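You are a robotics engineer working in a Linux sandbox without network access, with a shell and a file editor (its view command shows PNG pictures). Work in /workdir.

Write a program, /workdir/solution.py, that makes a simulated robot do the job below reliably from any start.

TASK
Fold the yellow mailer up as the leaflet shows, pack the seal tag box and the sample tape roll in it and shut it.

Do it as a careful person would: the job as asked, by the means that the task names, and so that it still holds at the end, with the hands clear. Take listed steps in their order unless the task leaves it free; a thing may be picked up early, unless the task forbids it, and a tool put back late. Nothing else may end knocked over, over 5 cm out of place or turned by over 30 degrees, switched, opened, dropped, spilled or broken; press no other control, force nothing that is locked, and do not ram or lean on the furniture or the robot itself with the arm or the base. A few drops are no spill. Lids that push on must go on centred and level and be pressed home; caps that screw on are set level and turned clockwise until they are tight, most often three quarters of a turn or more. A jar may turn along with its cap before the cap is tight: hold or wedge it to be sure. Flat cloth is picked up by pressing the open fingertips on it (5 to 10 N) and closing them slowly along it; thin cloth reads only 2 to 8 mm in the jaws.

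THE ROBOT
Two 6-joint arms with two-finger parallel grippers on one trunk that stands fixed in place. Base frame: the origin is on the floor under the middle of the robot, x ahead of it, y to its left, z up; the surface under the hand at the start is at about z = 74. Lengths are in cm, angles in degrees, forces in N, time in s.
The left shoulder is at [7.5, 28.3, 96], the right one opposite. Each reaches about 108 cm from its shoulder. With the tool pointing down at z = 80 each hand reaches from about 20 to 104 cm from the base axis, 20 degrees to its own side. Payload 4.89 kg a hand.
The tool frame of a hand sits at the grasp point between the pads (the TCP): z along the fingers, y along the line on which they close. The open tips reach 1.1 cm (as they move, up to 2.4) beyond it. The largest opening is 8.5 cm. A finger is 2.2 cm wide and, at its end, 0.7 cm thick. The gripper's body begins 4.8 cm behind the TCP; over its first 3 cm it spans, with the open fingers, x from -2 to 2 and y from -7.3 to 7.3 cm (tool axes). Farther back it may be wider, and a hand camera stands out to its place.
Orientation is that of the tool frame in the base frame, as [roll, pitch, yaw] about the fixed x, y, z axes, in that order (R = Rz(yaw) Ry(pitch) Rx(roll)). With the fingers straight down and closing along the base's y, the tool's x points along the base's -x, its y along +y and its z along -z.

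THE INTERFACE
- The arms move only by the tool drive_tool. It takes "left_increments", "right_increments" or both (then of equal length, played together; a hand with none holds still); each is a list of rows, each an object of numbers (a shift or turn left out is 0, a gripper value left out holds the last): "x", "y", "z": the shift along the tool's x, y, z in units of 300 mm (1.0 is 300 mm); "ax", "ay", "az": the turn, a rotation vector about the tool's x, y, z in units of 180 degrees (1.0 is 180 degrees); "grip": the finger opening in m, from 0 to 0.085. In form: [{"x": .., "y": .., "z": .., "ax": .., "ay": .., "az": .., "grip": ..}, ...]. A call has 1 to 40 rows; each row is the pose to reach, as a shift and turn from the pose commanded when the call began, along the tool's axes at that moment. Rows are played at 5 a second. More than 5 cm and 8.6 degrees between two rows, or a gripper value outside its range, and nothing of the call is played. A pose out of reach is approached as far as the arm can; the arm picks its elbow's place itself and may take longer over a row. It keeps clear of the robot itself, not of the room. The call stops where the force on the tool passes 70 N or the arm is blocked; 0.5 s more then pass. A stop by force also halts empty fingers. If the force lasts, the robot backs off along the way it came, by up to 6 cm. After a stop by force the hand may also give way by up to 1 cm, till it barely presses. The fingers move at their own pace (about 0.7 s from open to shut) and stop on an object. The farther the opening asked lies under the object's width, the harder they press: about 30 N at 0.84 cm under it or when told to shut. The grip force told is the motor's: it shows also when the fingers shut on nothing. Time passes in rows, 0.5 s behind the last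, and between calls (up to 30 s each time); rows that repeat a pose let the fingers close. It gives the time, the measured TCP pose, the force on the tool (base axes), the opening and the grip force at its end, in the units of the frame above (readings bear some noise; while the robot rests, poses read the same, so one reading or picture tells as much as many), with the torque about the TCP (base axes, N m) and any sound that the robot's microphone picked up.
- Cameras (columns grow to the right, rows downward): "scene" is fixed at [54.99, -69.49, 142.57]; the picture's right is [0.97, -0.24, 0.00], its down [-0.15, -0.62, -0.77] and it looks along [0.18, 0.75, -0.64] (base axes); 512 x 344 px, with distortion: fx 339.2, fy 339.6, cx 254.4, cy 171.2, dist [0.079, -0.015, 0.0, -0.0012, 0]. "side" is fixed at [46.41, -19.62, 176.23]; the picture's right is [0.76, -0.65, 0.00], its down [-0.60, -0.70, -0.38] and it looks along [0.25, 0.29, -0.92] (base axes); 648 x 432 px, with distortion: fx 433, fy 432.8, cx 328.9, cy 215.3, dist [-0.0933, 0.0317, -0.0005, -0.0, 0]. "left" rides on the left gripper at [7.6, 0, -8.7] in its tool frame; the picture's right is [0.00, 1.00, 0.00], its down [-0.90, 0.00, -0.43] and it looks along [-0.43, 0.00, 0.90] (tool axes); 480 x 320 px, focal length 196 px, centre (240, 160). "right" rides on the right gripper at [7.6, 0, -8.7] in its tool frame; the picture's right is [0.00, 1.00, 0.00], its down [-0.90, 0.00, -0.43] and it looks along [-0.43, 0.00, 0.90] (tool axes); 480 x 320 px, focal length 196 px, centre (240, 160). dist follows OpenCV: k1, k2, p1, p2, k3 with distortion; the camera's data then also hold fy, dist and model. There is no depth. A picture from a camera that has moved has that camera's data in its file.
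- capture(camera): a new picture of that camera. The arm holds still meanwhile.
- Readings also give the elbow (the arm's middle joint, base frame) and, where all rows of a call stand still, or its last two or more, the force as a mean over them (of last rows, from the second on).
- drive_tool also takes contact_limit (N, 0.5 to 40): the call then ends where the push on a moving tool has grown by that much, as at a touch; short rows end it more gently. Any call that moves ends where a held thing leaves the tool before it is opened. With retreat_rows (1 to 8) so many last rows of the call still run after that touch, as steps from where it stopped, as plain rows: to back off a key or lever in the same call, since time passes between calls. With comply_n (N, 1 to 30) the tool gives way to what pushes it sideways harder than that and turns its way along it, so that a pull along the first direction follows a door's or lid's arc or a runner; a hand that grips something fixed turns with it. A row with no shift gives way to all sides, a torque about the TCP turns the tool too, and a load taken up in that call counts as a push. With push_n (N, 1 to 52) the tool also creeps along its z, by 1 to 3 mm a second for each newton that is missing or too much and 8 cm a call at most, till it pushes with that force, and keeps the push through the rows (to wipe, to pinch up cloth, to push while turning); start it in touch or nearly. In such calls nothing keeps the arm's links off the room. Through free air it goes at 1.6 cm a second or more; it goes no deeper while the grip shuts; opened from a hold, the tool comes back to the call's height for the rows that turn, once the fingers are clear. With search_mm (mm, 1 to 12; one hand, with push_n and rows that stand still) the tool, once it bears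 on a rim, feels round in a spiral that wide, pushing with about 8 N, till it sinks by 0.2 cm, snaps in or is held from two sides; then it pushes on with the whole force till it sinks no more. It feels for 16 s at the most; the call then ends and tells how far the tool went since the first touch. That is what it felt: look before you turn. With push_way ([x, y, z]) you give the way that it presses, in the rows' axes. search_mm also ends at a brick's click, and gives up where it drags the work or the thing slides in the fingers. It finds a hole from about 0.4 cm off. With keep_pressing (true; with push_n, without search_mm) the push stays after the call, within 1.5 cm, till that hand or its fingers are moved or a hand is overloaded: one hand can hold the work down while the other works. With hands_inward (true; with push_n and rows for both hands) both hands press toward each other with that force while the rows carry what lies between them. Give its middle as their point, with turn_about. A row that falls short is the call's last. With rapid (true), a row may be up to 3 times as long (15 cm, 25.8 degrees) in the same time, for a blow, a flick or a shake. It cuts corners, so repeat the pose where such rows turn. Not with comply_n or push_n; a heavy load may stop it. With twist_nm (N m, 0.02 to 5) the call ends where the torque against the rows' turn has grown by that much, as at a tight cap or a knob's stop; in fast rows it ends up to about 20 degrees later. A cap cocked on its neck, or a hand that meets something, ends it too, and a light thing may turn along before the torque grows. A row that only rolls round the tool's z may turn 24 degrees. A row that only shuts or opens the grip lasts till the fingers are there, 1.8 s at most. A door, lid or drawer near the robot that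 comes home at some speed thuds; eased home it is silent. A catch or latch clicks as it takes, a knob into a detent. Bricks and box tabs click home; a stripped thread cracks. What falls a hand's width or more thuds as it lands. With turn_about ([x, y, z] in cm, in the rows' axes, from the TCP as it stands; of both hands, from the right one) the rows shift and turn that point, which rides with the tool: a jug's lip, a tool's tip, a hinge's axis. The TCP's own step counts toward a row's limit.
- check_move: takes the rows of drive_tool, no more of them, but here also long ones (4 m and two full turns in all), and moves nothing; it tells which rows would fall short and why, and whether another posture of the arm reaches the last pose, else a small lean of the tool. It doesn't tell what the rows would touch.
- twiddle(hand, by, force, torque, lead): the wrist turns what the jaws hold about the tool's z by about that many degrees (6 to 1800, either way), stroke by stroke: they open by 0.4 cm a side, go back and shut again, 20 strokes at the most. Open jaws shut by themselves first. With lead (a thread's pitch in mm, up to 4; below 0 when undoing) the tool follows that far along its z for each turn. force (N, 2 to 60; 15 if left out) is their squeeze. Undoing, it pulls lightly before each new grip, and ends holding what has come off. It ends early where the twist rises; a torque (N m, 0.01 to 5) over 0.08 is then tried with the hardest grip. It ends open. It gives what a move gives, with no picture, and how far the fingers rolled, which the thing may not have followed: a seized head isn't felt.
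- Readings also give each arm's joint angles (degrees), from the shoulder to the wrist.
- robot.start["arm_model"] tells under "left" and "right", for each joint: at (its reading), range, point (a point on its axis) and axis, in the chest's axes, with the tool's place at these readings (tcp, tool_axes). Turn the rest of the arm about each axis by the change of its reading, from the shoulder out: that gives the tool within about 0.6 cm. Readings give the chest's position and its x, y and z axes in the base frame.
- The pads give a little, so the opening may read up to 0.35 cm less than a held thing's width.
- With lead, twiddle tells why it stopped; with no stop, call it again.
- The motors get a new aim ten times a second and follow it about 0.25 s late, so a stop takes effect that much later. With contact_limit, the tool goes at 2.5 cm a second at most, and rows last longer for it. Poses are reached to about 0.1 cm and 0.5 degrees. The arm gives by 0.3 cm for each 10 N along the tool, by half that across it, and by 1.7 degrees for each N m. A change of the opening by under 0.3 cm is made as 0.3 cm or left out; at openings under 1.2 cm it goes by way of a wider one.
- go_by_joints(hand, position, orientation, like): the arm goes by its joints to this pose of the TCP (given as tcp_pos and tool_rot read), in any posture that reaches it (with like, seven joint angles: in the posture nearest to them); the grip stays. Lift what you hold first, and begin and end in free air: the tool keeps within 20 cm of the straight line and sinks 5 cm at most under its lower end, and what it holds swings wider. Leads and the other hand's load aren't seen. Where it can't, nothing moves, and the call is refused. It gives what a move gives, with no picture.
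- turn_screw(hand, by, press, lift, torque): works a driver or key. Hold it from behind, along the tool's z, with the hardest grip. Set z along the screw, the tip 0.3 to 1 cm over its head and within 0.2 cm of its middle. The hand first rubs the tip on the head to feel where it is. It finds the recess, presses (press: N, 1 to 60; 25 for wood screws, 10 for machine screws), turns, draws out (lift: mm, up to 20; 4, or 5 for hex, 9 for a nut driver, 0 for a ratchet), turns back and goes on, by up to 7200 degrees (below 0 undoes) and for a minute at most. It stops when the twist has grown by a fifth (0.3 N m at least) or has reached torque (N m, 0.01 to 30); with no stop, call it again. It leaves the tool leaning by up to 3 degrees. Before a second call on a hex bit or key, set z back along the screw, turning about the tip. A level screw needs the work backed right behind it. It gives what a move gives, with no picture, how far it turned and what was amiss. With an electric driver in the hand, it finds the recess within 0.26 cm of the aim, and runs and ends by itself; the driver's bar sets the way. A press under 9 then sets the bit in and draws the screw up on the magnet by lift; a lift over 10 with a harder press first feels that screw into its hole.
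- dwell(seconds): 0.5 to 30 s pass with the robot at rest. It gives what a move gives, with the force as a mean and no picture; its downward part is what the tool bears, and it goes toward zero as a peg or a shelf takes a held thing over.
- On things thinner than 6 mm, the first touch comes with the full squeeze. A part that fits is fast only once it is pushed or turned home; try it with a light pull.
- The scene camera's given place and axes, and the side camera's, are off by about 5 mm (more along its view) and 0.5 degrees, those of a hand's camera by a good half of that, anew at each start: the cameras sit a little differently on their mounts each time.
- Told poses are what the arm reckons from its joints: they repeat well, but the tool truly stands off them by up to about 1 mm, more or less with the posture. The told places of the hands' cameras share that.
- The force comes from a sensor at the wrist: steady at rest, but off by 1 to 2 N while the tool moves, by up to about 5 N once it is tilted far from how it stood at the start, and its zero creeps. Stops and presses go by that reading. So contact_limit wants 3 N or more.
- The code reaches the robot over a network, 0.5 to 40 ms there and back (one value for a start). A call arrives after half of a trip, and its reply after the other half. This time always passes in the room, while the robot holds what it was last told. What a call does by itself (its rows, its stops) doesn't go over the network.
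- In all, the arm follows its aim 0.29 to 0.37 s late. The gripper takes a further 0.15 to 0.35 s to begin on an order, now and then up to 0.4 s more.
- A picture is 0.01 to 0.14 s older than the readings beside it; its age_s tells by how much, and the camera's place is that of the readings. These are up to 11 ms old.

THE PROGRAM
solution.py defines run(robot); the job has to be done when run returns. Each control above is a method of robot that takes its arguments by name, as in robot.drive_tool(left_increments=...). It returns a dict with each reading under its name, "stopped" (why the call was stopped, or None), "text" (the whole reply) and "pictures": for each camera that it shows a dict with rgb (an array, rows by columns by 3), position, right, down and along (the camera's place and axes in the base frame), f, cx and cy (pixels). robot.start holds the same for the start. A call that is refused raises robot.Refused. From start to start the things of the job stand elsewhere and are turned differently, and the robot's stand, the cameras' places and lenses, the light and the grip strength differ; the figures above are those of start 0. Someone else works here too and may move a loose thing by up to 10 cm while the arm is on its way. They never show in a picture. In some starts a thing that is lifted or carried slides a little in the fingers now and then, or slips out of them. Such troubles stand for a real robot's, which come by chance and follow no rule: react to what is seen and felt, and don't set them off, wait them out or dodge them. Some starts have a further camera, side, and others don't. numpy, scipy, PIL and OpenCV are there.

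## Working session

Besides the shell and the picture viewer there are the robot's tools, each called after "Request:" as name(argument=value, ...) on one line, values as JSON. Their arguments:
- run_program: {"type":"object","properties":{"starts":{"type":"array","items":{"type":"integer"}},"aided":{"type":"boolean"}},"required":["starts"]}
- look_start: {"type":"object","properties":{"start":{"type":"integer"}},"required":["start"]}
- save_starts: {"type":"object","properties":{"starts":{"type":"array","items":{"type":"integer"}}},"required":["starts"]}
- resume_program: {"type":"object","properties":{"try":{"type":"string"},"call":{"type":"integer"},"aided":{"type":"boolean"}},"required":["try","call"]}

Start 0 reads:
t: 0.0
left_tcp_pos: [51.65, 33.59, 107.08]
left_tool_rot: [180.0, 0.0, -179.9]
left_ft_force: [0.0, 0.0, 0.0]
left_torque: [0.0, 0.0, 0.0]
left_opening: 8.52
left_grip_force: 0.1
left_joint angles: [-6.4, -5.6, 0.0, 105.9, 100.3, 90.0, -6.3]
left_elbow: [2.01, 40.81, 138.31]
right_tcp_pos: [53.93, -15.26, 105.99]
right_tool_rot: [180.0, 0.0, -180.0]
right_ft_force: [0.0, 0.0, 0.0]
right_torque: [0.0, 0.0, 0.0]
right_opening: 8.52
right_grip_force: 0.0
right_joint angles: [15.0, 6.6, 0.0, 95.3, 101.9, 90.0, 15.0]
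right_elbow: [10.5, -40.11, 138.2]
chest position: [0.0, 0.0, 96.01]
chest axes: [[1.0, -0.0002, 0.0], [0.0002, 1.0, 0.0], [0.0, 0.0, 1.0]]
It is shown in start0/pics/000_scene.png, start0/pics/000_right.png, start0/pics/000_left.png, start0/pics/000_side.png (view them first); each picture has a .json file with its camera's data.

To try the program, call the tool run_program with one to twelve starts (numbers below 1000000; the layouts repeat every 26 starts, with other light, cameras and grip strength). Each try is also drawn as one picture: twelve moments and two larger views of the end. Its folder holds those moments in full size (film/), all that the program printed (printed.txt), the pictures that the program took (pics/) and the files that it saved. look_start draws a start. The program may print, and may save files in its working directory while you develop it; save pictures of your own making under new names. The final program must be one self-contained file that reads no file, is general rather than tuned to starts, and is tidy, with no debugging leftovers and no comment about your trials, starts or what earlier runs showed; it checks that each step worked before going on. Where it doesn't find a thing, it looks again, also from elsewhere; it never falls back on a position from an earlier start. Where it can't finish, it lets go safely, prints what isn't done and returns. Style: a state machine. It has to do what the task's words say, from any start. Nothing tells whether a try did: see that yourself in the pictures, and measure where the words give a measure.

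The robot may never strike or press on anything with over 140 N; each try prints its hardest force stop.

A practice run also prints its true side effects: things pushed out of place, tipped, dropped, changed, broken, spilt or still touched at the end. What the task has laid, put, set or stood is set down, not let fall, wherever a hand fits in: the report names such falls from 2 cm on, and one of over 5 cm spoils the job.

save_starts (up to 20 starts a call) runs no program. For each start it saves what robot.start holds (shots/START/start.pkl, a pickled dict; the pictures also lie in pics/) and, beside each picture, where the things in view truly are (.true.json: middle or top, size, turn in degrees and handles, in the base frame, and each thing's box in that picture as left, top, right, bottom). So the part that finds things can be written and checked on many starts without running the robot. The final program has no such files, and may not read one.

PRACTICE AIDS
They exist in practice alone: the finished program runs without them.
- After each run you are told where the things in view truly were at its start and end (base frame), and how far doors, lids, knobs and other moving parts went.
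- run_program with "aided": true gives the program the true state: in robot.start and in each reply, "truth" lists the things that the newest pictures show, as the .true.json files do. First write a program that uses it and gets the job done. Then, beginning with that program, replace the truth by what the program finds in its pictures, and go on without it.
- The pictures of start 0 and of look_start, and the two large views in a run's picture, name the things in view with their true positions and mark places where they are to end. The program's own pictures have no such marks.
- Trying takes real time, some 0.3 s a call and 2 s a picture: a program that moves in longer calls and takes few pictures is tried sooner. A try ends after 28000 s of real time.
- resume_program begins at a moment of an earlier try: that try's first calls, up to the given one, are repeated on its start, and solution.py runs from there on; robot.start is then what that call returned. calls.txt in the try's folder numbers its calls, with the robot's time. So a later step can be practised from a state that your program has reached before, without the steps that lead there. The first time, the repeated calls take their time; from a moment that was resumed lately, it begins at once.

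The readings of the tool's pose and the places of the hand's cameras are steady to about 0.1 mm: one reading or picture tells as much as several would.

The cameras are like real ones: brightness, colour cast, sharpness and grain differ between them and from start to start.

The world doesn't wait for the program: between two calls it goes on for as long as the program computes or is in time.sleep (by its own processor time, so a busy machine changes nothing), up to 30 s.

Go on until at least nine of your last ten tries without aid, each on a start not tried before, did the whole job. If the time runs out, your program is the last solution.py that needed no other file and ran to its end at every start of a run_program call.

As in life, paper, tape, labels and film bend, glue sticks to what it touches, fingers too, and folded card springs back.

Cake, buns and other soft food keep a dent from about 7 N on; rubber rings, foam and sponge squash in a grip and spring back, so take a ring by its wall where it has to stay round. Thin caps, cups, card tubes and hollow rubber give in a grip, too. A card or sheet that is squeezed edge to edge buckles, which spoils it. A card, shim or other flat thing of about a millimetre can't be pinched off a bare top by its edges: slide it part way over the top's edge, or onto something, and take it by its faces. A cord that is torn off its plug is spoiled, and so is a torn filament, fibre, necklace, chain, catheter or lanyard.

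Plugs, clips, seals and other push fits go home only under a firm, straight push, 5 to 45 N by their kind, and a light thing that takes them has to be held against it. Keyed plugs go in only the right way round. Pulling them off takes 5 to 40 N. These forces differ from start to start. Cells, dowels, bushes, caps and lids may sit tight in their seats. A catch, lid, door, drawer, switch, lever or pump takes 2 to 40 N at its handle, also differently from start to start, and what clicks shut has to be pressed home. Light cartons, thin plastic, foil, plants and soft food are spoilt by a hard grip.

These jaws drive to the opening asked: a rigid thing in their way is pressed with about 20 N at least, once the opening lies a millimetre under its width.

```bash
cd /workdir; ls -laR . | head -50; for f in start0/pics/*.json; do echo $f; cat $f; echo; done; nproc; free -g; python3 -c "import cv2, scipy, numpy; print(cv2.__version__, scipy.__version__, numpy.__version__)"
```

```text
.:
total 16
drwxr-xr-x  4 agent agent 4096 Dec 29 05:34 .
drwxr-xr-x 22 root  root  4096 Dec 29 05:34 ..
drwxr-xr-x  2 agent agent 4096 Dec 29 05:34 pics
drwxr-xr-x  3 agent agent 4096 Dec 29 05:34 start0

./pics:
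total 8
drwxr-xr-x 2 agent agent 4096 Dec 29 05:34 .
drwxr-xr-x 4 agent agent 4096 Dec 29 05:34 ..

./start0:
total 12
drwxr-xr-x 3 agent agent 4096 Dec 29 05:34 .
drwxr-xr-x 4 agent agent 4096 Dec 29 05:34 ..
drwxr-xr-x 2 agent agent 4096 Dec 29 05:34 pics

./start0/pics:
total 1112
drwxr-xr-x 2 agent agent   4096 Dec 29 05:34 .
drwxr-xr-x 3 agent agent   4096 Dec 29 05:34 ..
-rw-r--r-- 1 agent agent    195 Jan  1  1970 000_left.json
-rw-r--r-- 1 agent agent 249351 Jan  1  1970 000_left.png
-rw-r--r-- 1 agent agent    194 Jan  1  1970 000_right.json
-rw-r--r-- 1 agent agent 202135 Jan  1  1970 000_right.png
-rw-r--r-- 1 agent agent    269 Jan  1  1970 000_scene.json
-rw-r--r-- 1 agent agent 268303 Jan  1  1970 000_scene.png
-rw-r--r-- 1 agent agent    272 Jan  1  1970 000_side.json
-rw-r--r-- 1 agent agent 386749 Jan  1  1970 000_side.png
start0/pics/000_left.json
{"position": [44.03, 33.59, 115.78], "right": [-0.0001, 1.0, -0.0003], "down": [0.9029, 0.0002, 0.4298], "along": [0.4298, -0.0002, -0.9029], "f": 195.8, "cx": 240.0, "cy": 160.0, "age_s": 0.035}
start0/pics/000_right.json
{"position": [46.31, -15.35, 114.72], "right": [0.0013, 1.0, 0.0007], "down": [0.9028, -0.0015, 0.4302], "along": [0.4302, 0.0001, -0.9028], "f": 195.8, "cx": 240.0, "cy": 160.0, "age_s": 0.041}
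start0/pics/000_scene.json
{"position": [54.99, -69.49, 142.57], "right": [0.9716, -0.2366, 0.0], "down": [-0.1507, -0.6189, -0.7709], "along": [0.1824, 0.749, -0.637], "f": 339.2, "cx": 254.4, "cy": 171.2, "fy": 339.6, "dist": [0.079, -0.015, 0.0, -0.0012, 0], "model": "radial", "age_s": 0.033}
start0/pics/000_side.json
{"position": [46.41, -19.62, 176.23], "right": [0.7585, -0.6517, 0.0], "down": [-0.6023, -0.701, -0.3818], "along": [0.2488, 0.2896, -0.9243], "f": 433.0, "cx": 328.9, "cy": 215.3, "fy": 432.8, "dist": [-0.0933, 0.0317, -0.0005, -0.0, 0], "model": "radial", "age_s": 0.03}
2
               total        used        free      shared  buff/cache   available
Mem:               3           0           3           0           0           3
Swap:              0           0           0
4.12.0 1.16.1 2.3.5
```

View /workdir/start0/pics/000_scene.png

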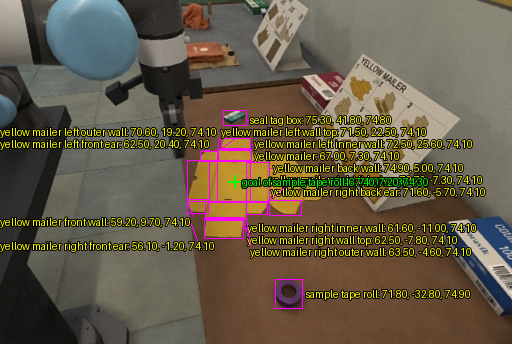

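View /workdir/start0/pics/000_side.png

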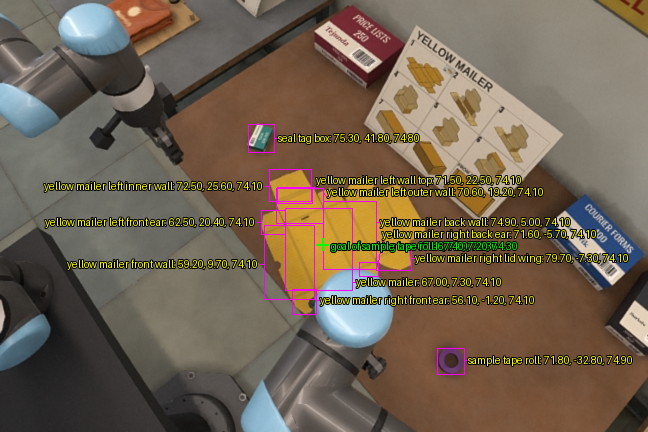

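View /workdir/start0/pics/000_left.png

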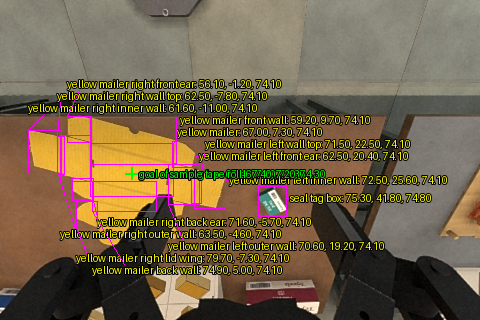

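View /workdir/start0/pics/000_right.png

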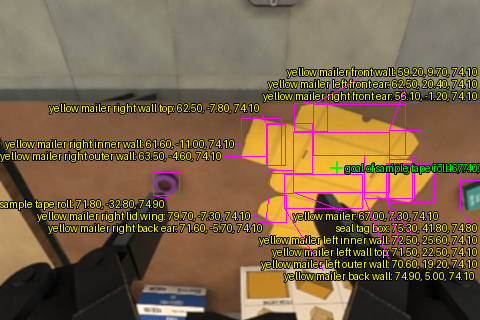

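Request:
save_starts(starts=[0,1,2,3,4,5,6,7,8,9,10,11,12,13,14,15,16,17,18,19])

```text
shots/0: start.pkl, pics/000_scene.true.json, pics/000_right.true.json, pics/000_left.true.json, pics/000_side.true.json
shots/1: start.pkl, pics/000_scene.true.json, pics/000_right.true.json, pics/000_left.true.json, pics/000_side.true.json
shots/2: start.pkl, pics/000_scene.true.json, pics/000_right.true.json, pics/000_left.true.json, pics/000_side.true.json
shots/3: start.pkl, pics/000_scene.true.json, pics/000_right.true.json, pics/000_left.true.json, pics/000_side.true.json
shots/4: start.pkl, pics/000_scene.true.json, pics/000_right.true.json, pics/000_left.true.json, pics/000_side.true.json
shots/5: start.pkl, pics/000_scene.true.json, pics/000_right.true.json, pics/000_left.true.json, pics/000_side.true.json
shots/6: start.pkl, pics/000_scene.true.json, pics/000_right.true.json, pics/000_left.true.json, pics/000_side.true.json
shots/7: start.pkl, pics/000_scene.true.json, pics/000_right.true.json, pics/000_left.true.json, pics/000_side.true.json
shots/8: start.pkl, pics/000_scene.true.json, pics/000_right.true.json, pics/000_left.true.json, pics/000_side.true.json
shots/9: start.pkl, pics/000_scene.true.json, pics/000_right.true.json, pics/000_left.true.json, pics/000_side.true.json
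shots/10: start.pkl, pics/000_scene.true.json, pics/000_right.true.json, pics/000_left.true.json, pics/000_side.true.json
shots/11: start.pkl, pics/000_scene.true.json, pics/000_right.true.json, pics/000_left.true.json, pics/000_side.true.json
shots/12: start.pkl, pics/000_scene.true.json, pics/000_right.true.json, pics/000_left.true.json, pics/000_side.true.json
shots/13: start.pkl, pics/000_scene.true.json, pics/000_right.true.json, pics/000_left.true.json, pics/000_side.true.json
shots/14: start.pkl, pics/000_scene.true.json, pics/000_right.true.json, pics/000_left.true.json, pics/000_side.true.json
shots/15: start.pkl, pics/000_scene.true.json, pics/000_right.true.json, pics/000_left.true.json, pics/000_side.true.json
shots/16: start.pkl, pics/000_scene.true.json, pics/000_right.true.json, pics/000_left.true.json, pics/000_side.true.json
shots/17: start.pkl, pics/000_scene.true.json, pics/000_right.true.json, pics/000_left.true.json, pics/000_side.true.json
shots/18: start.pkl, pics/000_scene.true.json, pics/000_right.true.json, pics/000_left.true.json, pics/000_side.true.json
shots/19: start.pkl, pics/000_scene.true.json, pics/000_right.true.json, pics/000_left.true.json, pics/000_side.true.json
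```

Request:
save_starts(starts=[20,21,22,23,24,25])

```text
shots/20: start.pkl, pics/000_scene.true.json, pics/000_right.true.json, pics/000_left.true.json, pics/000_side.true.json
shots/21: start.pkl, pics/000_scene.true.json, pics/000_right.true.json, pics/000_left.true.json, pics/000_side.true.json
shots/22: start.pkl, pics/000_scene.true.json, pics/000_right.true.json, pics/000_left.true.json, pics/000_side.true.json
shots/23: start.pkl, pics/000_scene.true.json, pics/000_right.true.json, pics/000_left.true.json, pics/000_side.true.json
shots/24: start.pkl, pics/000_scene.true.json, pics/000_right.true.json, pics/000_left.true.json, pics/000_side.true.json
shots/25: start.pkl, pics/000_scene.true.json, pics/000_right.true.json, pics/000_left.true.json, pics/000_side.true.json
```

```bash
cd /workdir; ls shots/0 shots/0/pics; python3 -c "
import json,pickle
d=json.load(open('shots/0/pics/000_side.true.json'))
for x in (d if isinstance(d,list) else d.items()): print(x)
s=pickle.load(open('shots/0/start.pkl','rb'))
for k,v in s.items():
    if k=='pictures': 
        for c,p in v.items(): print(c,{a:(b if a!='rgb' else b.shape) for a,b in p.items()})
    else: print(k,v)
"
```

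```text
shots/0:
pics
start.pkl

shots/0/pics:
000_left.json
000_left.png
000_left.true.json
000_right.json
000_right.png
000_right.true.json
000_scene.json
000_scene.png
000_scene.true.json
000_side.json
000_side.png
000_side.true.json
('time_s', 0.0)
('things', [{'name': 'yellow mailer', 'centre': [67.0, 7.3, 74.1], 'size': [18.6, 10.3, 0.3], 'yaw': -107.0, 'tilt': 0, 'foot_top_z': [74.0, 74.3], 'box': [285, 208, 352, 290]}, {'name': 'seal tag box', 'centre': [75.3, 41.8, 74.8], 'size': [7.2, 4.6, 1.7], 'yaw': -149.0, 'tilt': 0, 'foot_top_z': [74.0, 75.7], 'box': [248, 124, 274, 152]}, {'name': 'yellow mailer inside', 'top': [67.4, 7.2, 74.3], 'size': [14.2, 7.6], 'yaw': -107.0}, {'name': 'sample tape roll', 'centre': [71.8, -32.8, 74.9], 'size': [5.6, 5.6, 1.8], 'yaw': -80.0, 'tilt': 0, 'foot_top_z': [74.0, 75.8], 'box': [437, 348, 464, 374]}, {'name': 'yellow mailer right inner wall', 'centre': [61.6, -11.0, 74.1], 'handles': [[61.0, -13.1, 74.1]], 'moves': 'turns', 'axis': [-0.96, 0.28, 0.0], 'pivot': [62.5, -8.1, 74.1], 'now': -0.0, 'shut_open': [90.0, 0.0]}, {'name': 'yellow mailer right wall top', 'centre': [62.5, -7.8, 74.1], 'moves': 'turns', 'axis': [-0.96, 0.28, 0.0], 'pivot': [62.7, -7.5, 74.1], 'now': -0.0, 'shut_open': [90.0, 0.0]}, {'name': 'yellow mailer right front ear', 'centre': [56.1, -1.2, 74.1], 'handles': [[56.0, -2.9, 74.1]], 'moves': 'turns', 'axis': [-0.96, 0.28, 0.0], 'pivot': [56.5, 1.1, 74.1], 'now': -0.0, 'shut_open': [90.0, 0.0], 'box': [292, 289, 316, 314]}, {'name': 'yellow mailer right outer wall', 'centre': [63.5, -4.6, 74.1], 'moves': 'turns', 'axis': [-0.96, 0.28, 0.0], 'pivot': [64.4, -1.6, 74.1], 'now': -0.0, 'shut_open': [90.0, 0.0]}, {'name': 'yellow mailer left front ear', 'centre': [62.5, 20.4, 74.1], 'handles': [[63.4, 21.9, 74.1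]], 'moves': 'turns', 'axis': [0.96, -0.28, 0.0], 'pivot': [61.7, 18.3, 74.1], 'now': -0.0, 'shut_open': [90.0, 0.0], 'box': [261, 210, 285, 234]}, {'name': 'yellow mailer right back ear', 'centre': [71.6, -5.7, 74.1], 'handles': [[70.7, -7.3, 74.1]], 'moves': 'turns', 'axis': [-0.96, 0.28, 0.0], 'pivot': [72.4, -3.6, 74.1], 'now': 0.0, 'shut_open': [90.0, 0.0], 'box': [359, 262, 378, 276]}, {'name': 'yellow mailer left inner wall', 'centre': [72.5, 25.6, 74.1], 'handles': [[73.1, 27.8, 74.1]], 'moves': 'turns', 'axis': [0.96, -0.28, 0.0], 'pivot': [71.6, 22.8, 74.1], 'now': -0.0, 'shut_open': [90.0, 0.0], 'box': [269, 169, 311, 201]}, {'name': 'yellow mailer left wall top', 'centre': [71.5, 22.5, 74.1], 'moves': 'turns', 'axis': [0.96, -0.28, 0.0], 'pivot': [71.4, 22.1, 74.1], 'now': -0.0, 'shut_open': [90.0, 0.0], 'box': [277, 187, 312, 203]}, {'name': 'yellow mailer left outer wall', 'centre': [70.6, 19.2, 74.1], 'moves': 'turns', 'axis': [0.96, -0.28, 0.0], 'pivot': [69.7, 16.3, 74.1], 'now': -0.0, 'shut_open': [90.0, 0.0], 'box': [276, 188, 323, 223]}, {'name': 'yellow mailer front wall', 'centre': [59.2, 9.7, 74.1], 'moves': 'turns', 'axis': [0.28, 0.96, 0.0], 'pivot': [62.1, 8.8, 74.1], 'now': 0.0, 'shut_open': [90.0, 0.0], 'box': [264, 225, 314, 299]}, {'name': 'yellow mailer right lid wing', 'centre': [79.7, -7.3, 74.1], 'handles': [[80.0, -9.7, 74.1]], 'moves': 'turns', 'axis': [-0.96, 0.28, 0.0], 'pivot': [80.1, -5.1, 74.1], 'now': 0.0, 'shut_open': [90.0, 0.0], 'box': [376, 244, 411, 270]}, {'name': 'yellow mailer back wall', 'centre': [74.9, 5.0, 74.1], 'moves': 'turns', 'axis': [-0.28, -0.96, 0.0], 'pivot': [72.0, 5.9, 74.1], 'now': -0.0, 'shut_open': [90.0, 0.0], 'box': [323, 201, 376, 269]}])
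stopped None
text t: 0.0
left_tcp_pos: [51.65, 33.59, 107.08]
left_tool_rot: [180.0, 0.0, -179.9]
left_ft_force: [0.0, 0.0, 0.0]
left_torque: [0.0, 0.0, 0.0]
left_opening: 8.52
left_grip_force: 0.1
left_joint angles: [-6.4, -5.6, 0.0, 105.9, 100.3, 90.0, -6.3]
left_elbow: [2.01, 40.81, 138.31]
right_tcp_pos: [53.93, -15.26, 105.99]
right_tool_rot: [180.0, 0.0, -180.0]
right_ft_force: [0.0, 0.0, 0.0]
right_torque: [0.0, 0.0, 0.0]
right_opening: 8.52
right_grip_force: 0.0
right_joint angles: [15.0, 6.6, 0.0, 95.3, 101.9, 90.0, 15.0]
right_elbow: [10.5, -40.11, 138.2]
chest position: [0.0, 0.0, 96.01]
chest axes: [[1.0, -0.0002, 0.0], [0.0002, 1.0, 0.0], [0.0, 0.0, 1.0]]
t 0.0
left_tcp_pos [51.65, 33.59, 107.08]
left_tool_rot [180.0, 0.0, -179.9]
left_ft_force [0.0, 0.0, 0.0]
left_torque [0.0, 0.0, 0.0]
left_opening 8.52
left_grip_force 0.1
left_joint angles [-6.4, -5.6, 0.0, 105.9, 100.3, 90.0, -6.3]
left_elbow [2.01, 40.81, 138.31]
right_tcp_pos [53.93, -15.26, 105.99]
right_tool_rot [180.0, 0.0, -180.0]
right_ft_force [0.0, 0.0, 0.0]
right_torque [0.0, 0.0, 0.0]
right_opening 8.52
right_grip_force 0.0
right_joint angles [15.0, 6.6, 0.0, 95.3, 101.9, 90.0, 15.0]
right_elbow [10.5, -40.11, 138.2]
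chest position [0.0, 0.0, 96.01]
chest axes [[1.0, -0.0002, 0.0], [0.0002, 1.0, 0.0], [0.0, 0.0, 1.0]]
scene {'position': array([ 54.99, -69.49, 142.57]), 'right': array([ 0.9716, -0.2366,  0.    ]), 'down': array([-0.1507, -0.6189, -0.7709]), 'along': array([ 0.1824,  0.749 , -0.637 ]), 'f': 339.2, 'cx': 254.4, 'cy': 171.2, 'fy': 339.6, 'dist': array([ 0.079 , -0.015 ,  0.    , -0.0012,  0.    ]), 'model': 'radial', 'age_s': 0.033, 'rgb': (344, 512, 3)}
right {'position': array([ 46.31, -15.35, 114.72]), 'right': array([1.3e-03, 1.0e+00, 7.0e-04]), 'down': array([ 0.9028, -0.0015,  0.4302]), 'along': array([ 4.302e-01,  1.000e-04, -9.028e-01]), 'f': 195.8, 'cx': 240.0, 'cy': 160.0, 'age_s': 0.041, 'rgb': (320, 480, 3)}
left {'position': array([ 44.03,  33.59, 115.78]), 'right': array([-1.e-04,  1.e+00, -3.e-04]), 'down': array([9.029e-01, 2.000e-04, 4.298e-01]), 'along': array([ 4.298e-01, -2.000e-04, -9.029e-01]), 'f': 195.8, 'cx': 240.0, 'cy': 160.0, 'age_s': 0.035, 'rgb': (320, 480, 3)}
side {'position': array([ 46.41, -19.62, 176.23]), 'right': array([ 0.7585, -0.6517,  0.    ]), 'down': array([-0.6023, -0.701 , -0.3818]), 'along': array([ 0.2488,  0.2896, -0.9243]), 'f': 433.0, 'cx': 328.9, 'cy': 215.3, 'fy': 432.8, 'dist': array([-0.0933,  0.0317, -0.0005, -0.    ,  0.    ]), 'model': 'radial', 'age_s': 0.03, 'rgb': (432, 648, 3)}
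arm_model {'left': {'at': [-6.37, -5.59, 0.0, 105.9, 100.3, 89.99, -6.3], 'range': [[-170.0, 170.0], [-95.0, 112.0], [0.0, 0.0], [2.0, 164.0], [-66.0, 273.0], [-170.0, 170.0], [-175.0, 175.0]], 'point': [[6.0, 42.0, 0.0], [7.53, 28.29, 0.0], [7.53, 28.29, 0.0], [1.97, 40.84, 42.3], [40.3, 45.12, 35.28], [41.7, 32.5, 35.28], [51.64, 33.61, 25.28]], 'axis': [[0.0, 0.0, -1.0], [-0.111, 0.9938, 0.0], [0.0, 0.0, 0.0], [-0.111, 0.9938, 0.0], [0.111, -0.9938, 0.0], [0.9938, 0.111, -0.0001], [0.0001, 0.0002, 1.0]], 'slides': [False, False, False, False, False, False, False], 'tcp': [51.64, 33.61, 11.08], 'tool_axes': [[-1.0, -0.0013, 0.0001], [-0.0013, 1.0, -0.0002], [-0.0001, -0.0002, -1.0]]}, 'right': {'at': [15.01, 6.56, 0.0, 95.27, 101.87, 89.98, 15.04], 'range': [[-170.0, 170.0], [-95.0, 112.0], [0.0, 0.0], [2.0, 164.0], [-66.0, 273.0], [-170.0, 170.0], [-175.0, 175.0]], 'point': [[6.0, -42.0, 0.0], [2.43, -28.67, 0.0], [2.43, -28.67, 0.0], [10.51, -40.07, 42.22], [47.57, -30.13, 34.19], [44.28, -17.86, 34.19], [53.94, -15.26, 24.19]], 'axis': [[0.0, 0.0, 1.0], [-0.2591, 0.9659, 0.0], [0.0, 0.0, 0.0], [-0.2591, 0.9659, 0.0], [0.2591, -0.9659, 0.0], [-0.9659, -0.2591, -0.0007], [0.0005, 0.0006, -1.0]], 'slides': [False, False, False, False, False, False, False], 'tcp': [53.95, -15.26, 9.99], 'tool_axes': [[-1.0, 0.0004, -0.0005], [0.0004, 1.0, 0.0006], [0.0005, 0.0006, -1.0]]}}
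```

```bash
cd /workdir; mkdir -p tmp; python3 -c "
import json,pickle,glob,cv2,numpy as np
for i in range(26):
    th={}
    for f in glob.glob(f'shots/{i}/pics/*.true.json'):
        for t in json.load(open(f))['things']: th[t['name']]=t
    s=pickle.load(open(f'shots/{i}/start.pkl','rb'))
    print(i,list(s['pictures']), s['left_tcp_pos'], s['right_tcp_pos'])
    for n,t in th.items():
        if 'size' in t: print('   ',n,t.get('centre',t.get('top')),t['size'],t['yaw'])
"
python3 -c "
import pickle,cv2
s=pickle.load(open('/workdir/shots/0/start.pkl','rb'))
im=s['pictures']['side']['rgb'][:,:,::-1]
cv2.imwrite('/workdir/tmp/a.png',cv2.resize(im[10:240,350:580],None,fx=4.5,fy=4.5,interpolation=cv2.INTER_CUBIC))
"
```

```text
0 ['scene', 'right', 'left', 'side'] [51.65, 33.59, 107.08] [53.93, -15.26, 105.99]
    yellow mailer [67.0, 7.3, 74.1] [18.6, 10.3, 0.3] -107.0
    seal tag box [75.3, 41.8, 74.8] [7.2, 4.6, 1.7] -149.0
    yellow mailer inside [67.4, 7.2, 74.3] [14.2, 7.6] -107.0
    sample tape roll [71.8, -32.8, 74.9] [5.6, 5.6, 1.8] -80.0
1 ['scene', 'right', 'left', 'side'] [54.42, 37.35, 104.65] [53.96, -15.1, 106.72]
    yellow mailer [68.1, 4.6, 74.1] [18.6, 10.3, 0.3] -41.0
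    seal tag box [61.6, 48.3, 74.8] [7.2, 4.6, 1.7] 116.0
    yellow mailer inside [68.3, 4.9, 74.3] [14.2, 7.6] -41.0
    sample tape roll [65.3, -21.6, 74.9] [5.6, 5.6, 1.8] 56.0
2 ['scene', 'right', 'left', 'side'] [53.36, 17.31, 101.81] [66.82, -37.83, 107.15]
    yellow mailer [76.5, -6.3, 74.1] [18.6, 10.3, 0.3] -15.0
    seal tag box [66.7, 21.6, 74.8] [7.2, 4.6, 1.7] 174.0
    yellow mailer inside [76.6, -5.9, 74.3] [14.2, 7.6] -15.0
    sample tape roll [76.9, -40.6, 74.9] [5.6, 5.6, 1.8] -96.0
3 ['scene', 'right', 'left', 'side'] [51.97, 20.98, 98.98] [70.59, -39.44, 103.23]
    yellow mailer [73.3, -8.9, 74.1] [18.6, 10.3, 0.3] -78.0
    seal tag box [73.0, 28.2, 74.8] [7.2, 4.6, 1.7] -47.0
    yellow mailer inside [73.7, -8.9, 74.3] [14.2, 7.6] -78.0
    sample tape roll [68.5, -37.7, 74.9] [5.6, 5.6, 1.8] -151.0
4 ['scene', 'right', 'left', 'side'] [62.77, 21.84, 101.14] [60.19, -32.12, 100.8]
    yellow mailer [83.9, -5.9, 74.1] [18.6, 10.3, 0.3] 145.0
    seal tag box [82.4, 17.3, 74.8] [7.2, 4.6, 1.7] -120.0
    yellow mailer inside [83.7, -6.2, 74.3] [14.2, 7.6] 145.0
    sample tape roll [81.6, -37.2, 74.9] [5.6, 5.6, 1.8] -123.0
5 ['scene', 'right', 'left', 'side'] [66.05, 30.62, 105.6] [54.68, -29.17, 104.38]
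    yellow mailer [77.2, -4.5, 74.1] [18.6, 10.3, 0.3] -75.0
    seal tag box [77.6, 25.3, 74.8] [7.2, 4.6, 1.7] 12.0
    yellow mailer inside [77.6, -4.4, 74.3] [14.2, 7.6] -75.0
    sample tape roll [71.8, -25.3, 74.9] [5.6, 5.6, 1.8] 113.0
6 ['scene', 'right', 'left', 'side'] [58.95, 25.1, 107.57] [52.59, -19.39, 106.78]
    yellow mailer [74.1, 2.0, 74.1] [18.6, 10.3, 0.3] -45.0
    seal tag box [69.9, 32.3, 74.8] [7.2, 4.6, 1.7] -127.0
    yellow mailer inside [74.4, 2.3, 74.3] [14.2, 7.6] -45.0
    sample tape roll [70.5, -27.2, 74.9] [5.6, 5.6, 1.8] 21.0
7 ['scene', 'right', 'left', 'side'] [52.46, 19.64, 100.87] [59.82, -25.98, 98.21]
    yellow mailer [76.7, -15.1, 74.1] [18.6, 10.3, 0.3] 22.0
    seal tag box [71.9, 43.0, 74.8] [7.2, 4.6, 1.7] 92.0
    yellow mailer inside [76.6, -14.7, 74.3] [14.2, 7.6] 22.0
    sample tape roll [64.9, -37.1, 74.9] [5.6, 5.6, 1.8] -153.0
8 ['scene', 'right', 'left', 'side'] [60.5, 16.85, 99.33] [57.15, -32.63, 100.44]
    yellow mailer [77.6, -4.9, 74.1] [18.6, 10.3, 0.3] 15.0
    seal tag box [71.7, 31.8, 74.8] [7.2, 4.6, 1.7] -39.0
    yellow mailer inside [77.5, -4.5, 74.3] [14.2, 7.6] 15.0
    sample tape roll [85.1, -30.2, 74.9] [5.6, 5.6, 1.8] 134.0
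9 ['scene', 'right', 'left', 'side'] [53.08, 28.18, 99.2] [54.03, -14.99, 98.12]
    yellow mailer [74.7, 5.9, 74.1] [18.6, 10.3, 0.3] -73.0
    seal tag box [66.5, 47.0, 74.8] [7.2, 4.6, 1.7] -109.0
    yellow mailer inside [75.0, 6.1, 74.3] [14.2, 7.6] -73.0
    sample tape roll [59.7, -0.8, 74.9] [5.6, 5.6, 1.8] -19.0
10 ['scene', 'right', 'left', 'side'] [61.32, 33.57, 97.32] [69.96, -25.18, 101.56]
    yellow mailer [77.7, 3.8, 74.1] [18.6, 10.3, 0.3] 161.0
    seal tag box [60.7, 23.7, 74.8] [7.2, 4.6, 1.7] 106.0
    yellow mailer inside [77.6, 3.4, 74.3] [14.2, 7.6] 161.0
    sample tape roll [58.9, -20.0, 74.9] [5.6, 5.6, 1.8] -59.0
11 ['scene', 'right', 'left', 'side'] [52.57, 19.42, 98.84] [54.52, -31.83, 102.29]
    yellow mailer [76.4, -10.6, 74.1] [18.6, 10.3, 0.3] 6.0
    seal tag box [67.7, 37.1, 74.8] [7.2, 4.6, 1.7] 180.0
    yellow mailer inside [76.4, -10.2, 74.3] [14.2, 7.6] 6.0
    sample tape roll [74.6, -32.2, 74.9] [5.6, 5.6, 1.8] -31.0
12 ['scene', 'right', 'left', 'side'] [54.96, 11.07, 104.2] [69.21, -31.37, 105.47]
    yellow mailer [78.4, -12.4, 74.1] [18.6, 10.3, 0.3] -121.0
    seal tag box [81.1, 35.4, 74.8] [7.2, 4.6, 1.7] -113.0
    yellow mailer inside [78.7, -12.6, 74.3] [14.2, 7.6] -121.0
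    sample tape roll [79.1, -41.1, 74.9] [5.6, 5.6, 1.8] -161.0
13 ['scene', 'right', 'left', 'side'] [67.85, 16.34, 99.75] [68.49, -39.04, 104.66]
    yellow mailer [77.6, -13.7, 74.1] [18.6, 10.3, 0.3] 15.0
    seal tag box [71.1, 24.8, 74.8] [7.2, 4.6, 1.7] 4.0
    yellow mailer inside [77.5, -13.3, 74.3] [14.2, 7.6] 15.0
    sample tape roll [68.7, -35.5, 74.9] [5.6, 5.6, 1.8] 179.0
14 ['scene', 'right', 'left', 'side'] [54.59, 12.7, 106.9] [64.09, -28.85, 108.23]
    yellow mailer [78.9, -8.1, 74.1] [18.6, 10.3, 0.3] 42.0
    seal tag box [72.6, 24.1, 74.8] [7.2, 4.6, 1.7] -99.0
    yellow mailer inside [78.6, -7.8, 74.3] [14.2, 7.6] 42.0
    sample tape roll [72.0, -37.2, 74.9] [5.6, 5.6, 1.8] -179.0
15 ['scene', 'right', 'left', 'side'] [52.08, 33.04, 100.11] [59.68, -15.49, 107.42]
    yellow mailer [78.1, 6.0, 74.1] [18.6, 10.3, 0.3] -21.0
    seal tag box [68.0, 34.6, 74.8] [7.2, 4.6, 1.7] 118.0
    yellow mailer inside [78.2, 6.4, 74.3] [14.2, 7.6] -21.0
    sample tape roll [81.6, -19.7, 74.9] [5.6, 5.6, 1.8] 112.0
16 ['scene', 'right', 'left', 'side'] [51.96, 21.02, 100.1] [58.67, -33.86, 102.55]
    yellow mailer [77.3, 0.6, 74.1] [18.6, 10.3, 0.3] -143.0
    seal tag box [71.7, 28.0, 74.8] [7.2, 4.6, 1.7] 50.0
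    yellow mailer inside [77.6, 0.2, 74.3] [14.2, 7.6] -143.0
    sample tape roll [72.0, -41.9, 74.9] [5.6, 5.6, 1.8] 125.0
17 ['scene', 'right', 'left', 'side'] [58.98, 34.28, 104.72] [52.19, -20.39, 99.55]
    yellow mailer [73.3, 2.7, 74.1] [18.6, 10.3, 0.3] -93.0
    seal tag box [83.5, 32.9, 74.8] [7.2, 4.6, 1.7] -37.0
    yellow mailer inside [73.7, 2.7, 74.3] [14.2, 7.6] -93.0
    sample tape roll [74.7, -29.5, 74.9] [5.6, 5.6, 1.8] -14.0
18 ['scene', 'right', 'left', 'side'] [56.17, 24.79, 105.73] [53.89, -25.73, 101.61]
    yellow mailer [77.0, -3.5, 74.1] [18.6, 10.3, 0.3] -52.0
    seal tag box [78.9, 32.7, 74.8] [7.2, 4.6, 1.7] -6.0
    yellow mailer inside [77.4, -3.3, 74.3] [14.2, 7.6] -52.0
    sample tape roll [72.4, -32.1, 74.9] [5.6, 5.6, 1.8] 155.0
19 ['scene', 'right', 'left', 'side'] [56.42, 30.1, 98.34] [40.04, -58.89, 99.62]
    yellow mailer [78.0, 8.0, 74.1] [18.6, 10.3, 0.3] -103.0
    seal tag box [68.1, 27.9, 74.8] [7.2, 4.6, 1.7] 145.0
    yellow mailer inside [78.4, 7.9, 74.3] [14.2, 7.6] -103.0
    sample tape roll [78.1, -21.2, 74.9] [5.6, 5.6, 1.8] -95.0
20 ['scene', 'right', 'left', 'side'] [61.97, 11.69, 100.9] [50.72, -46.12, 102.16]
    yellow mailer [72.1, -21.9, 74.1] [18.6, 10.3, 0.3] -55.0
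    seal tag box [73.3, 15.3, 74.8] [7.2, 4.6, 1.7] 178.0
    yellow mailer inside [72.4, -21.7, 74.3] [14.2, 7.6] -55.0
    sample tape roll [69.4, -49.7, 74.9] [5.6, 5.6, 1.8] -142.0
21 ['scene', 'right', 'left', 'side'] [65.72, 24.35, 108.02] [67.16, -32.33, 102.58]
    yellow mailer [78.4, -7.1, 74.1] [18.6, 10.3, 0.3] -41.0
    seal tag box [81.9, 35.5, 74.8] [7.2, 4.6, 1.7] -163.0
    yellow mailer inside [78.7, -6.8, 74.3] [14.2, 7.6] -41.0
    sample tape roll [74.1, -26.4, 74.9] [5.6, 5.6, 1.8] 6.0
22 ['scene', 'right', 'left', 'side'] [59.65, 6.48, 101.12] [56.15, -56.22, 101.25]
    yellow mailer [69.5, -23.5, 74.1] [18.6, 10.3, 0.3] -23.0
    seal tag box [61.6, 10.1, 74.8] [7.2, 4.6, 1.7] -50.0
    yellow mailer inside [69.7, -23.1, 74.3] [14.2, 7.6] -23.0
    sample tape roll [66.5, -45.5, 74.9] [5.6, 5.6, 1.8] -140.0
23 ['scene', 'right', 'left', 'side'] [53.68, 16.21, 103.94] [51.73, -32.06, 107.57]
    yellow mailer [76.6, -15.7, 74.1] [18.6, 10.3, 0.3] -40.0
    seal tag box [78.0, 20.3, 74.8] [7.2, 4.6, 1.7] 121.0
    yellow mailer inside [76.9, -15.4, 74.3] [14.2, 7.6] -40.0
    sample tape roll [73.4, -45.1, 74.9] [5.6, 5.6, 1.8] -119.0
24 ['scene', 'right', 'left', 'side'] [39.68, 63.21, 102.29] [53.78, -15.94, 107.16]
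    yellow mailer [78.5, 7.2, 74.1] [18.6, 10.3, 0.3] -161.0
    seal tag box [82.0, 35.7, 74.8] [7.2, 4.6, 1.7] 46.0
    yellow mailer inside [78.6, 6.9, 74.3] [14.2, 7.6] -161.0
    sample tape roll [79.3, -34.6, 74.9] [5.6, 5.6, 1.8] -94.0
25 ['scene', 'right', 'left', 'side'] [58.94, 20.06, 97.96] [68.35, -35.24, 104.62]
    yellow mailer [65.3, 2.2, 74.1] [18.6, 10.3, 0.3] -107.0
    seal tag box [65.7, 29.8, 74.8] [7.2, 4.6, 1.7] 55.0
    yellow mailer inside [65.7, 2.1, 74.3] [14.2, 7.6] -107.0
    sample tape roll [78.1, -29.2, 74.9] [5.6, 5.6, 1.8] -141.0
```

View /workdir/tmp/a.png

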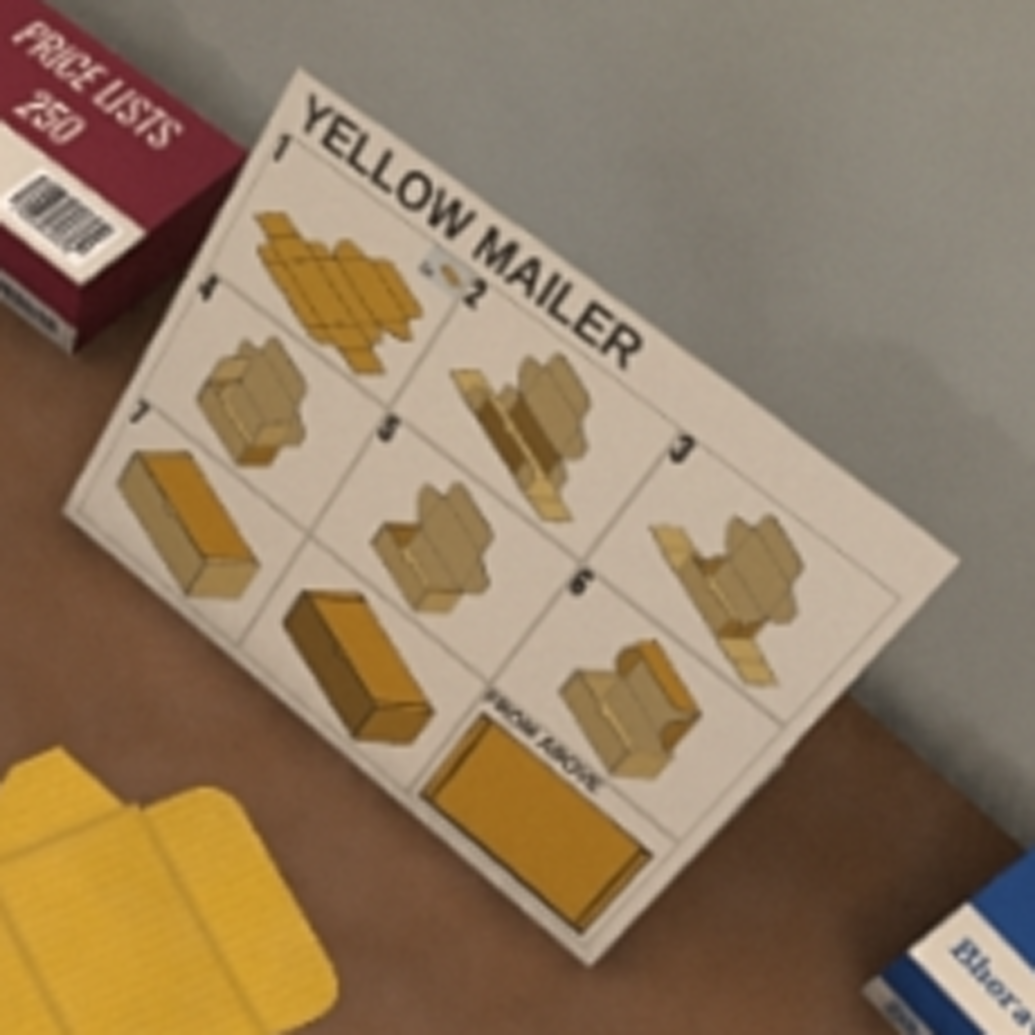

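```bash
cd /workdir; python3 -c "
import pickle,cv2,numpy as np
for k in range(3):
    ims=[]
    for i in range(k*9,k*9+9):
        if i<26:
            s=pickle.load(open(f'shots/{i}/start.pkl','rb'))
            im=s['pictures']['side']['rgb'][:,:,::-1].copy()
            im=cv2.resize(im,(648,432))
            cv2.putText(im,str(i),(10,30),0,1,(0,255,0),2)
        else: im=np.zeros((432,648,3),np.uint8)
        ims.append(im)
    cv2.imwrite(f'tmp/m{k}.png',np.vstack([np.hstack(ims[j*3:j*3+3]) for j in range(3)]))
"
python3 -c "
import json,glob
for i in (17,2,13):
    th={}
    for f in glob.glob(f'shots/{i}/pics/*.true.json'):
        for t in json.load(open(f))['things']: th[t['name']]=t
    print(i)
    for n,t in th.items(): print('  ',{k:v for k,v in t.items() if k!='box'})
"
```

```text
17
   {'name': 'yellow mailer', 'centre': [73.3, 2.7, 74.1], 'size': [18.6, 10.3, 0.3], 'yaw': -93.0, 'tilt': 0, 'foot_top_z': [74.0, 74.3]}
   {'name': 'seal tag box', 'centre': [83.5, 32.9, 74.8], 'size': [7.2, 4.6, 1.7], 'yaw': -37.0, 'tilt': 0, 'foot_top_z': [74.0, 75.7]}
   {'name': 'yellow mailer inside', 'top': [73.7, 2.7, 74.3], 'size': [14.2, 7.6], 'yaw': -93.0}
   {'name': 'sample tape roll', 'centre': [74.7, -29.5, 74.9], 'size': [5.6, 5.6, 1.8], 'yaw': -14.0, 'tilt': 0, 'foot_top_z': [74.0, 75.8]}
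   {'name': 'yellow mailer right front ear', 'centre': [64.7, -8.2, 74.1], 'handles': [[65.0, -9.9, 74.1]], 'moves': 'turns', 'axis': [-1.0, 0.05, 0.0], 'pivot': [64.6, -5.9, 74.1], 'now': -0.0, 'shut_open': [90.0, 0.0]}
   {'name': 'yellow mailer right inner wall', 'centre': [72.4, -16.4, 74.1], 'handles': [[72.3, -18.6, 74.1]], 'moves': 'turns', 'axis': [-1.0, 0.05, 0.0], 'pivot': [72.5, -13.4, 74.1], 'now': -0.0, 'shut_open': [90.0, 0.0]}
   {'name': 'yellow mailer right wall top', 'centre': [72.6, -13.1, 74.1], 'moves': 'turns', 'axis': [-1.0, 0.05, 0.0], 'pivot': [72.6, -12.7, 74.1], 'now': -0.0, 'shut_open': [90.0, 0.0]}
   {'name': 'yellow mailer right outer wall', 'centre': [72.7, -9.7, 74.1], 'moves': 'turns', 'axis': [-1.0, 0.05, 0.0], 'pivot': [72.9, -6.6, 74.1], 'now': -0.0, 'shut_open': [90.0, 0.0]}
   {'name': 'yellow mailer left inner wall', 'centre': [74.2, 21.7, 74.1], 'handles': [[74.3, 24.0, 74.1]], 'moves': 'turns', 'axis': [1.0, -0.05, 0.0], 'pivot': [74.0, 18.8, 74.1], 'now': -0.0, 'shut_open': [90.0, 0.0]}
   {'name': 'yellow mailer front wall', 'centre': [65.1, 3.1, 74.1], 'moves': 'turns', 'axis': [0.05, 1.0, 0.0], 'pivot': [68.1, 2.9, 74.1], 'now': 0.0, 'shut_open': [90.0, 0.0]}
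   {'name': 'yellow mailer left front ear', 'centre': [65.8, 14.3, 74.1], 'handles': [[66.2, 16.0, 74.1]], 'moves': 'turns', 'axis': [1.0, -0.05, 0.0], 'pivot': [65.4, 12.0, 74.1], 'now': -0.0, 'shut_open': [90.0, 0.0]}
   {'name': 'yellow mailer left wall top', 'centre': [74.0, 18.4, 74.1], 'moves': 'turns', 'axis': [1.0, -0.05, 0.0], 'pivot': [74.0, 18.1, 74.1], 'now': -0.0, 'shut_open': [90.0, 0.0]}
   {'name': 'yellow mailer left outer wall', 'centre': [73.9, 15.1, 74.1], 'moves': 'turns', 'axis': [1.0, -0.05, 0.0], 'pivot': [73.7, 12.0, 74.1], 'now': -0.0, 'shut_open': [90.0, 0.0]}
   {'name': 'yellow mailer right back ear', 'centre': [80.8, -8.9, 74.1], 'handles': [[80.4, -10.6, 74.1]], 'moves': 'turns', 'axis': [-1.0, 0.05, 0.0], 'pivot': [81.1, -6.7, 74.1], 'now': 0.0, 'shut_open': [90.0, 0.0]}
   {'name': 'yellow mailer left back ear', 'centre': [81.9, 13.5, 74.1], 'handles': [[81.6, 15.3, 74.1]], 'moves': 'turns', 'axis': [1.0, -0.05, 0.0], 'pivot': [82.0, 11.3, 74.1], 'now': 0.0, 'shut_open': [90.0, 0.0]}
   {'name': 'yellow mailer back wall', 'centre': [81.5, 2.3, 74.1], 'moves': 'turns', 'axis': [-0.05, -1.0, 0.0], 'pivot': [78.4, 2.4, 74.1], 'now': -0.0, 'shut_open': [90.0, 0.0]}
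2
   {'name': 'yellow mailer', 'centre': [76.5, -6.3, 74.1], 'size': [18.6, 10.3, 0.3], 'yaw': -15.0, 'tilt': 0, 'foot_top_z': [74.0, 74.3]}
   {'name': 'seal tag box', 'centre': [66.7, 21.6, 74.8], 'size': [7.2, 4.6, 1.7], 'yaw': 174.0, 'tilt': 0, 'foot_top_z': [74.0, 75.7]}
   {'name': 'yellow mailer inside', 'top': [76.6, -5.9, 74.3], 'size': [14.2, 7.6], 'yaw': -15.0}
   {'name': 'sample tape roll', 'centre': [76.9, -40.6, 74.9], 'size': [5.6, 5.6, 1.8], 'yaw': -96.0, 'tilt': 0, 'foot_top_z': [74.0, 75.8]}
   {'name': 'yellow mailer left lid wing', 'centre': [70.7, 12.1, 74.1], 'handles': [[68.9, 13.7, 74.1]], 'moves': 'turns', 'axis': [0.27, 0.96, 0.0], 'pivot': [72.8, 11.4, 74.1], 'now': 0.0, 'shut_open': [90.0, 0.0]}
   {'name': 'yellow mailer left inner wall', 'centre': [58.1, -1.2, 74.1], 'handles': [[55.9, -0.6, 74.1]], 'moves': 'turns', 'axis': [0.27, 0.96, 0.0], 'pivot': [60.9, -2.0, 74.1], 'now': -0.0, 'shut_open': [90.0, 0.0]}
   {'name': 'yellow mailer left back ear', 'centre': [67.8, 4.5, 74.1], 'handles': [[66.0, 4.5, 74.1]], 'moves': 'turns', 'axis': [0.27, 0.96, 0.0], 'pivot': [70.0, 4.1, 74.1], 'now': 0.0, 'shut_open': [90.0, 0.0]}
   {'name': 'yellow mailer left wall top', 'centre': [61.3, -2.1, 74.1], 'moves': 'turns', 'axis': [0.27, 0.96, 0.0], 'pivot': [61.6, -2.2, 74.1], 'now': -0.0, 'shut_open': [90.0, 0.0]}
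   {'name': 'yellow mailer left outer wall', 'centre': [64.5, -3.0, 74.1], 'moves': 'turns', 'axis': [0.27, 0.96, 0.0], 'pivot': [67.5, -3.8, 74.1], 'now': -0.0, 'shut_open': [90.0, 0.0]}
   {'name': 'yellow mailer lid', 'centre': [80.8, 9.4, 74.1], 'moves': 'turns', 'axis': [0.96, -0.27, 0.0], 'pivot': [79.5, 4.6, 74.1], 'now': -0.0, 'shut_open': [90.0, 0.0]}
   {'name': 'yellow mailer tuck flap', 'centre': [82.8, 16.8, 74.1], 'handles': [[83.3, 18.6, 74.1]], 'moves': 'turns', 'axis': [0.96, -0.27, 0.0], 'pivot': [82.1, 14.2, 74.1], 'now': -0.0, 'shut_open': [90.0, 0.0]}
   {'name': 'yellow mailer back wall', 'centre': [78.7, 1.6, 74.1], 'moves': 'turns', 'axis': [0.96, -0.27, 0.0], 'pivot': [77.8, -1.3, 74.1], 'now': -0.0, 'shut_open': [90.0, 0.0]}
   {'name': 'yellow mailer left front ear', 'centre': [63.5, -11.1, 74.1], 'handles': [[62.0, -10.3, 74.1]], 'moves': 'turns', 'axis': [0.27, 0.96, 0.0], 'pivot': [65.6, -11.9, 74.1], 'now': -0.0, 'shut_open': [90.0, 0.0]}
   {'name': 'yellow mailer front wall', 'centre': [74.3, -14.2, 74.1], 'moves': 'turns', 'axis': [-0.96, 0.27, 0.0], 'pivot': [75.1, -11.3, 74.1], 'now': 0.0, 'shut_open': [90.0, 0.0]}
   {'name': 'yellow mailer right front ear', 'centre': [85.2, -17.0, 74.1], 'handles': [[86.9, -17.1, 74.1]], 'moves': 'turns', 'axis': [-0.27, -0.96, 0.0], 'pivot': [83.0, -16.7, 74.1], 'now': -0.0, 'shut_open': [90.0, 0.0]}
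13
   {'name': 'yellow mailer', 'centre': [77.6, -13.7, 74.1], 'size': [18.6, 10.3, 0.3], 'yaw': 15.0, 'tilt': 0, 'foot_top_z': [74.0, 74.3]}
   {'name': 'seal tag box', 'centre': [71.1, 24.8, 74.8], 'size': [7.2, 4.6, 1.7], 'yaw': 4.0, 'tilt': 0, 'foot_top_z': [74.0, 75.7]}
   {'name': 'yellow mailer inside', 'top': [77.5, -13.3, 74.3], 'size': [14.2, 7.6], 'yaw': 15.0}
   {'name': 'sample tape roll', 'centre': [68.7, -35.5, 74.9], 'size': [5.6, 5.6, 1.8], 'yaw': 179.0, 'tilt': 0, 'foot_top_z': [74.0, 75.8]}
   {'name': 'yellow mailer tuck flap', 'centre': [71.4, 9.4, 74.1], 'handles': [[70.9, 11.2, 74.1]], 'moves': 'turns', 'axis': [0.97, 0.26, 0.0], 'pivot': [72.1, 6.8, 74.1], 'now': -0.0, 'shut_open': [90.0, 0.0]}
   {'name': 'yellow mailer lid', 'centre': [73.4, 2.0, 74.1], 'moves': 'turns', 'axis': [0.97, 0.26, 0.0], 'pivot': [74.7, -2.9, 74.1], 'now': -0.0, 'shut_open': [90.0, 0.0]}
   {'name': 'yellow mailer left lid wing', 'centre': [63.3, -0.8, 74.1], 'handles': [[60.9, -0.4, 74.1]], 'moves': 'turns', 'axis': [-0.26, 0.97, 0.0], 'pivot': [65.5, -0.3, 74.1], 'now': 0.0, 'shut_open': [90.0, 0.0]}
   {'name': 'yellow mailer right lid wing', 'centre': [83.4, 4.7, 74.1], 'handles': [[85.3, 6.2, 74.1]], 'moves': 'turns', 'axis': [0.26, -0.97, 0.0], 'pivot': [81.3, 3.9, 74.1], 'now': 0.0, 'shut_open': [90.0, 0.0]}
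   {'name': 'yellow mailer left front ear', 'centre': [68.8, -24.4, 74.1], 'handles': [[67.1, -24.5, 74.1]], 'moves': 'turns', 'axis': [-0.26, 0.97, 0.0], 'pivot': [71.1, -24.1, 74.1], 'now': -0.0, 'shut_open': [90.0, 0.0]}
   {'name': 'yellow mailer back wall', 'centre': [75.5, -5.8, 74.1], 'moves': 'turns', 'axis': [0.97, 0.26, 0.0], 'pivot': [76.3, -8.8, 74.1], 'now': -0.0, 'shut_open': [90.0, 0.0]}
   {'name': 'yellow mailer left back ear', 'centre': [64.6, -8.9, 74.1], 'handles': [[63.1, -9.7, 74.1]], 'moves': 'turns', 'axis': [-0.26, 0.97, 0.0], 'pivot': [66.8, -8.1, 74.1], 'now': 0.0, 'shut_open': [90.0, 0.0]}
   {'name': 'yellow mailer front wall', 'centre': [79.7, -21.6, 74.1], 'moves': 'turns', 'axis': [-0.97, -0.26, 0.0], 'pivot': [78.9, -18.7, 74.1], 'now': 0.0, 'shut_open': [90.0, 0.0]}
   {'name': 'yellow mailer right back ear', 'centre': [86.4, -3.0, 74.1], 'handles': [[88.1, -2.9, 74.1]], 'moves': 'turns', 'axis': [0.26, -0.97, 0.0], 'pivot': [84.1, -3.4, 74.1], 'now': 0.0, 'shut_open': [90.0, 0.0]}
   {'name': 'yellow mailer left wall top', 'centre': [62.4, -17.8, 74.1], 'moves': 'turns', 'axis': [-0.26, 0.97, 0.0], 'pivot': [62.7, -17.7, 74.1], 'now': -0.0, 'shut_open': [90.0, 0.0]}
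   {'name': 'yellow mailer left outer wall', 'centre': [65.6, -17.0, 74.1], 'moves': 'turns', 'axis': [-0.26, 0.97, 0.0], 'pivot': [68.6, -16.2, 74.1], 'now': -0.0, 'shut_open': [90.0, 0.0]}
   {'name': 'yellow mailer left inner wall', 'centre': [59.2, -18.7, 74.1], 'handles': [[57.0, -19.3, 74.1]], 'moves': 'turns', 'axis': [-0.26, 0.97, 0.0], 'pivot': [62.0, -17.9, 74.1], 'now': -0.0, 'shut_open': [90.0, 0.0]}
```

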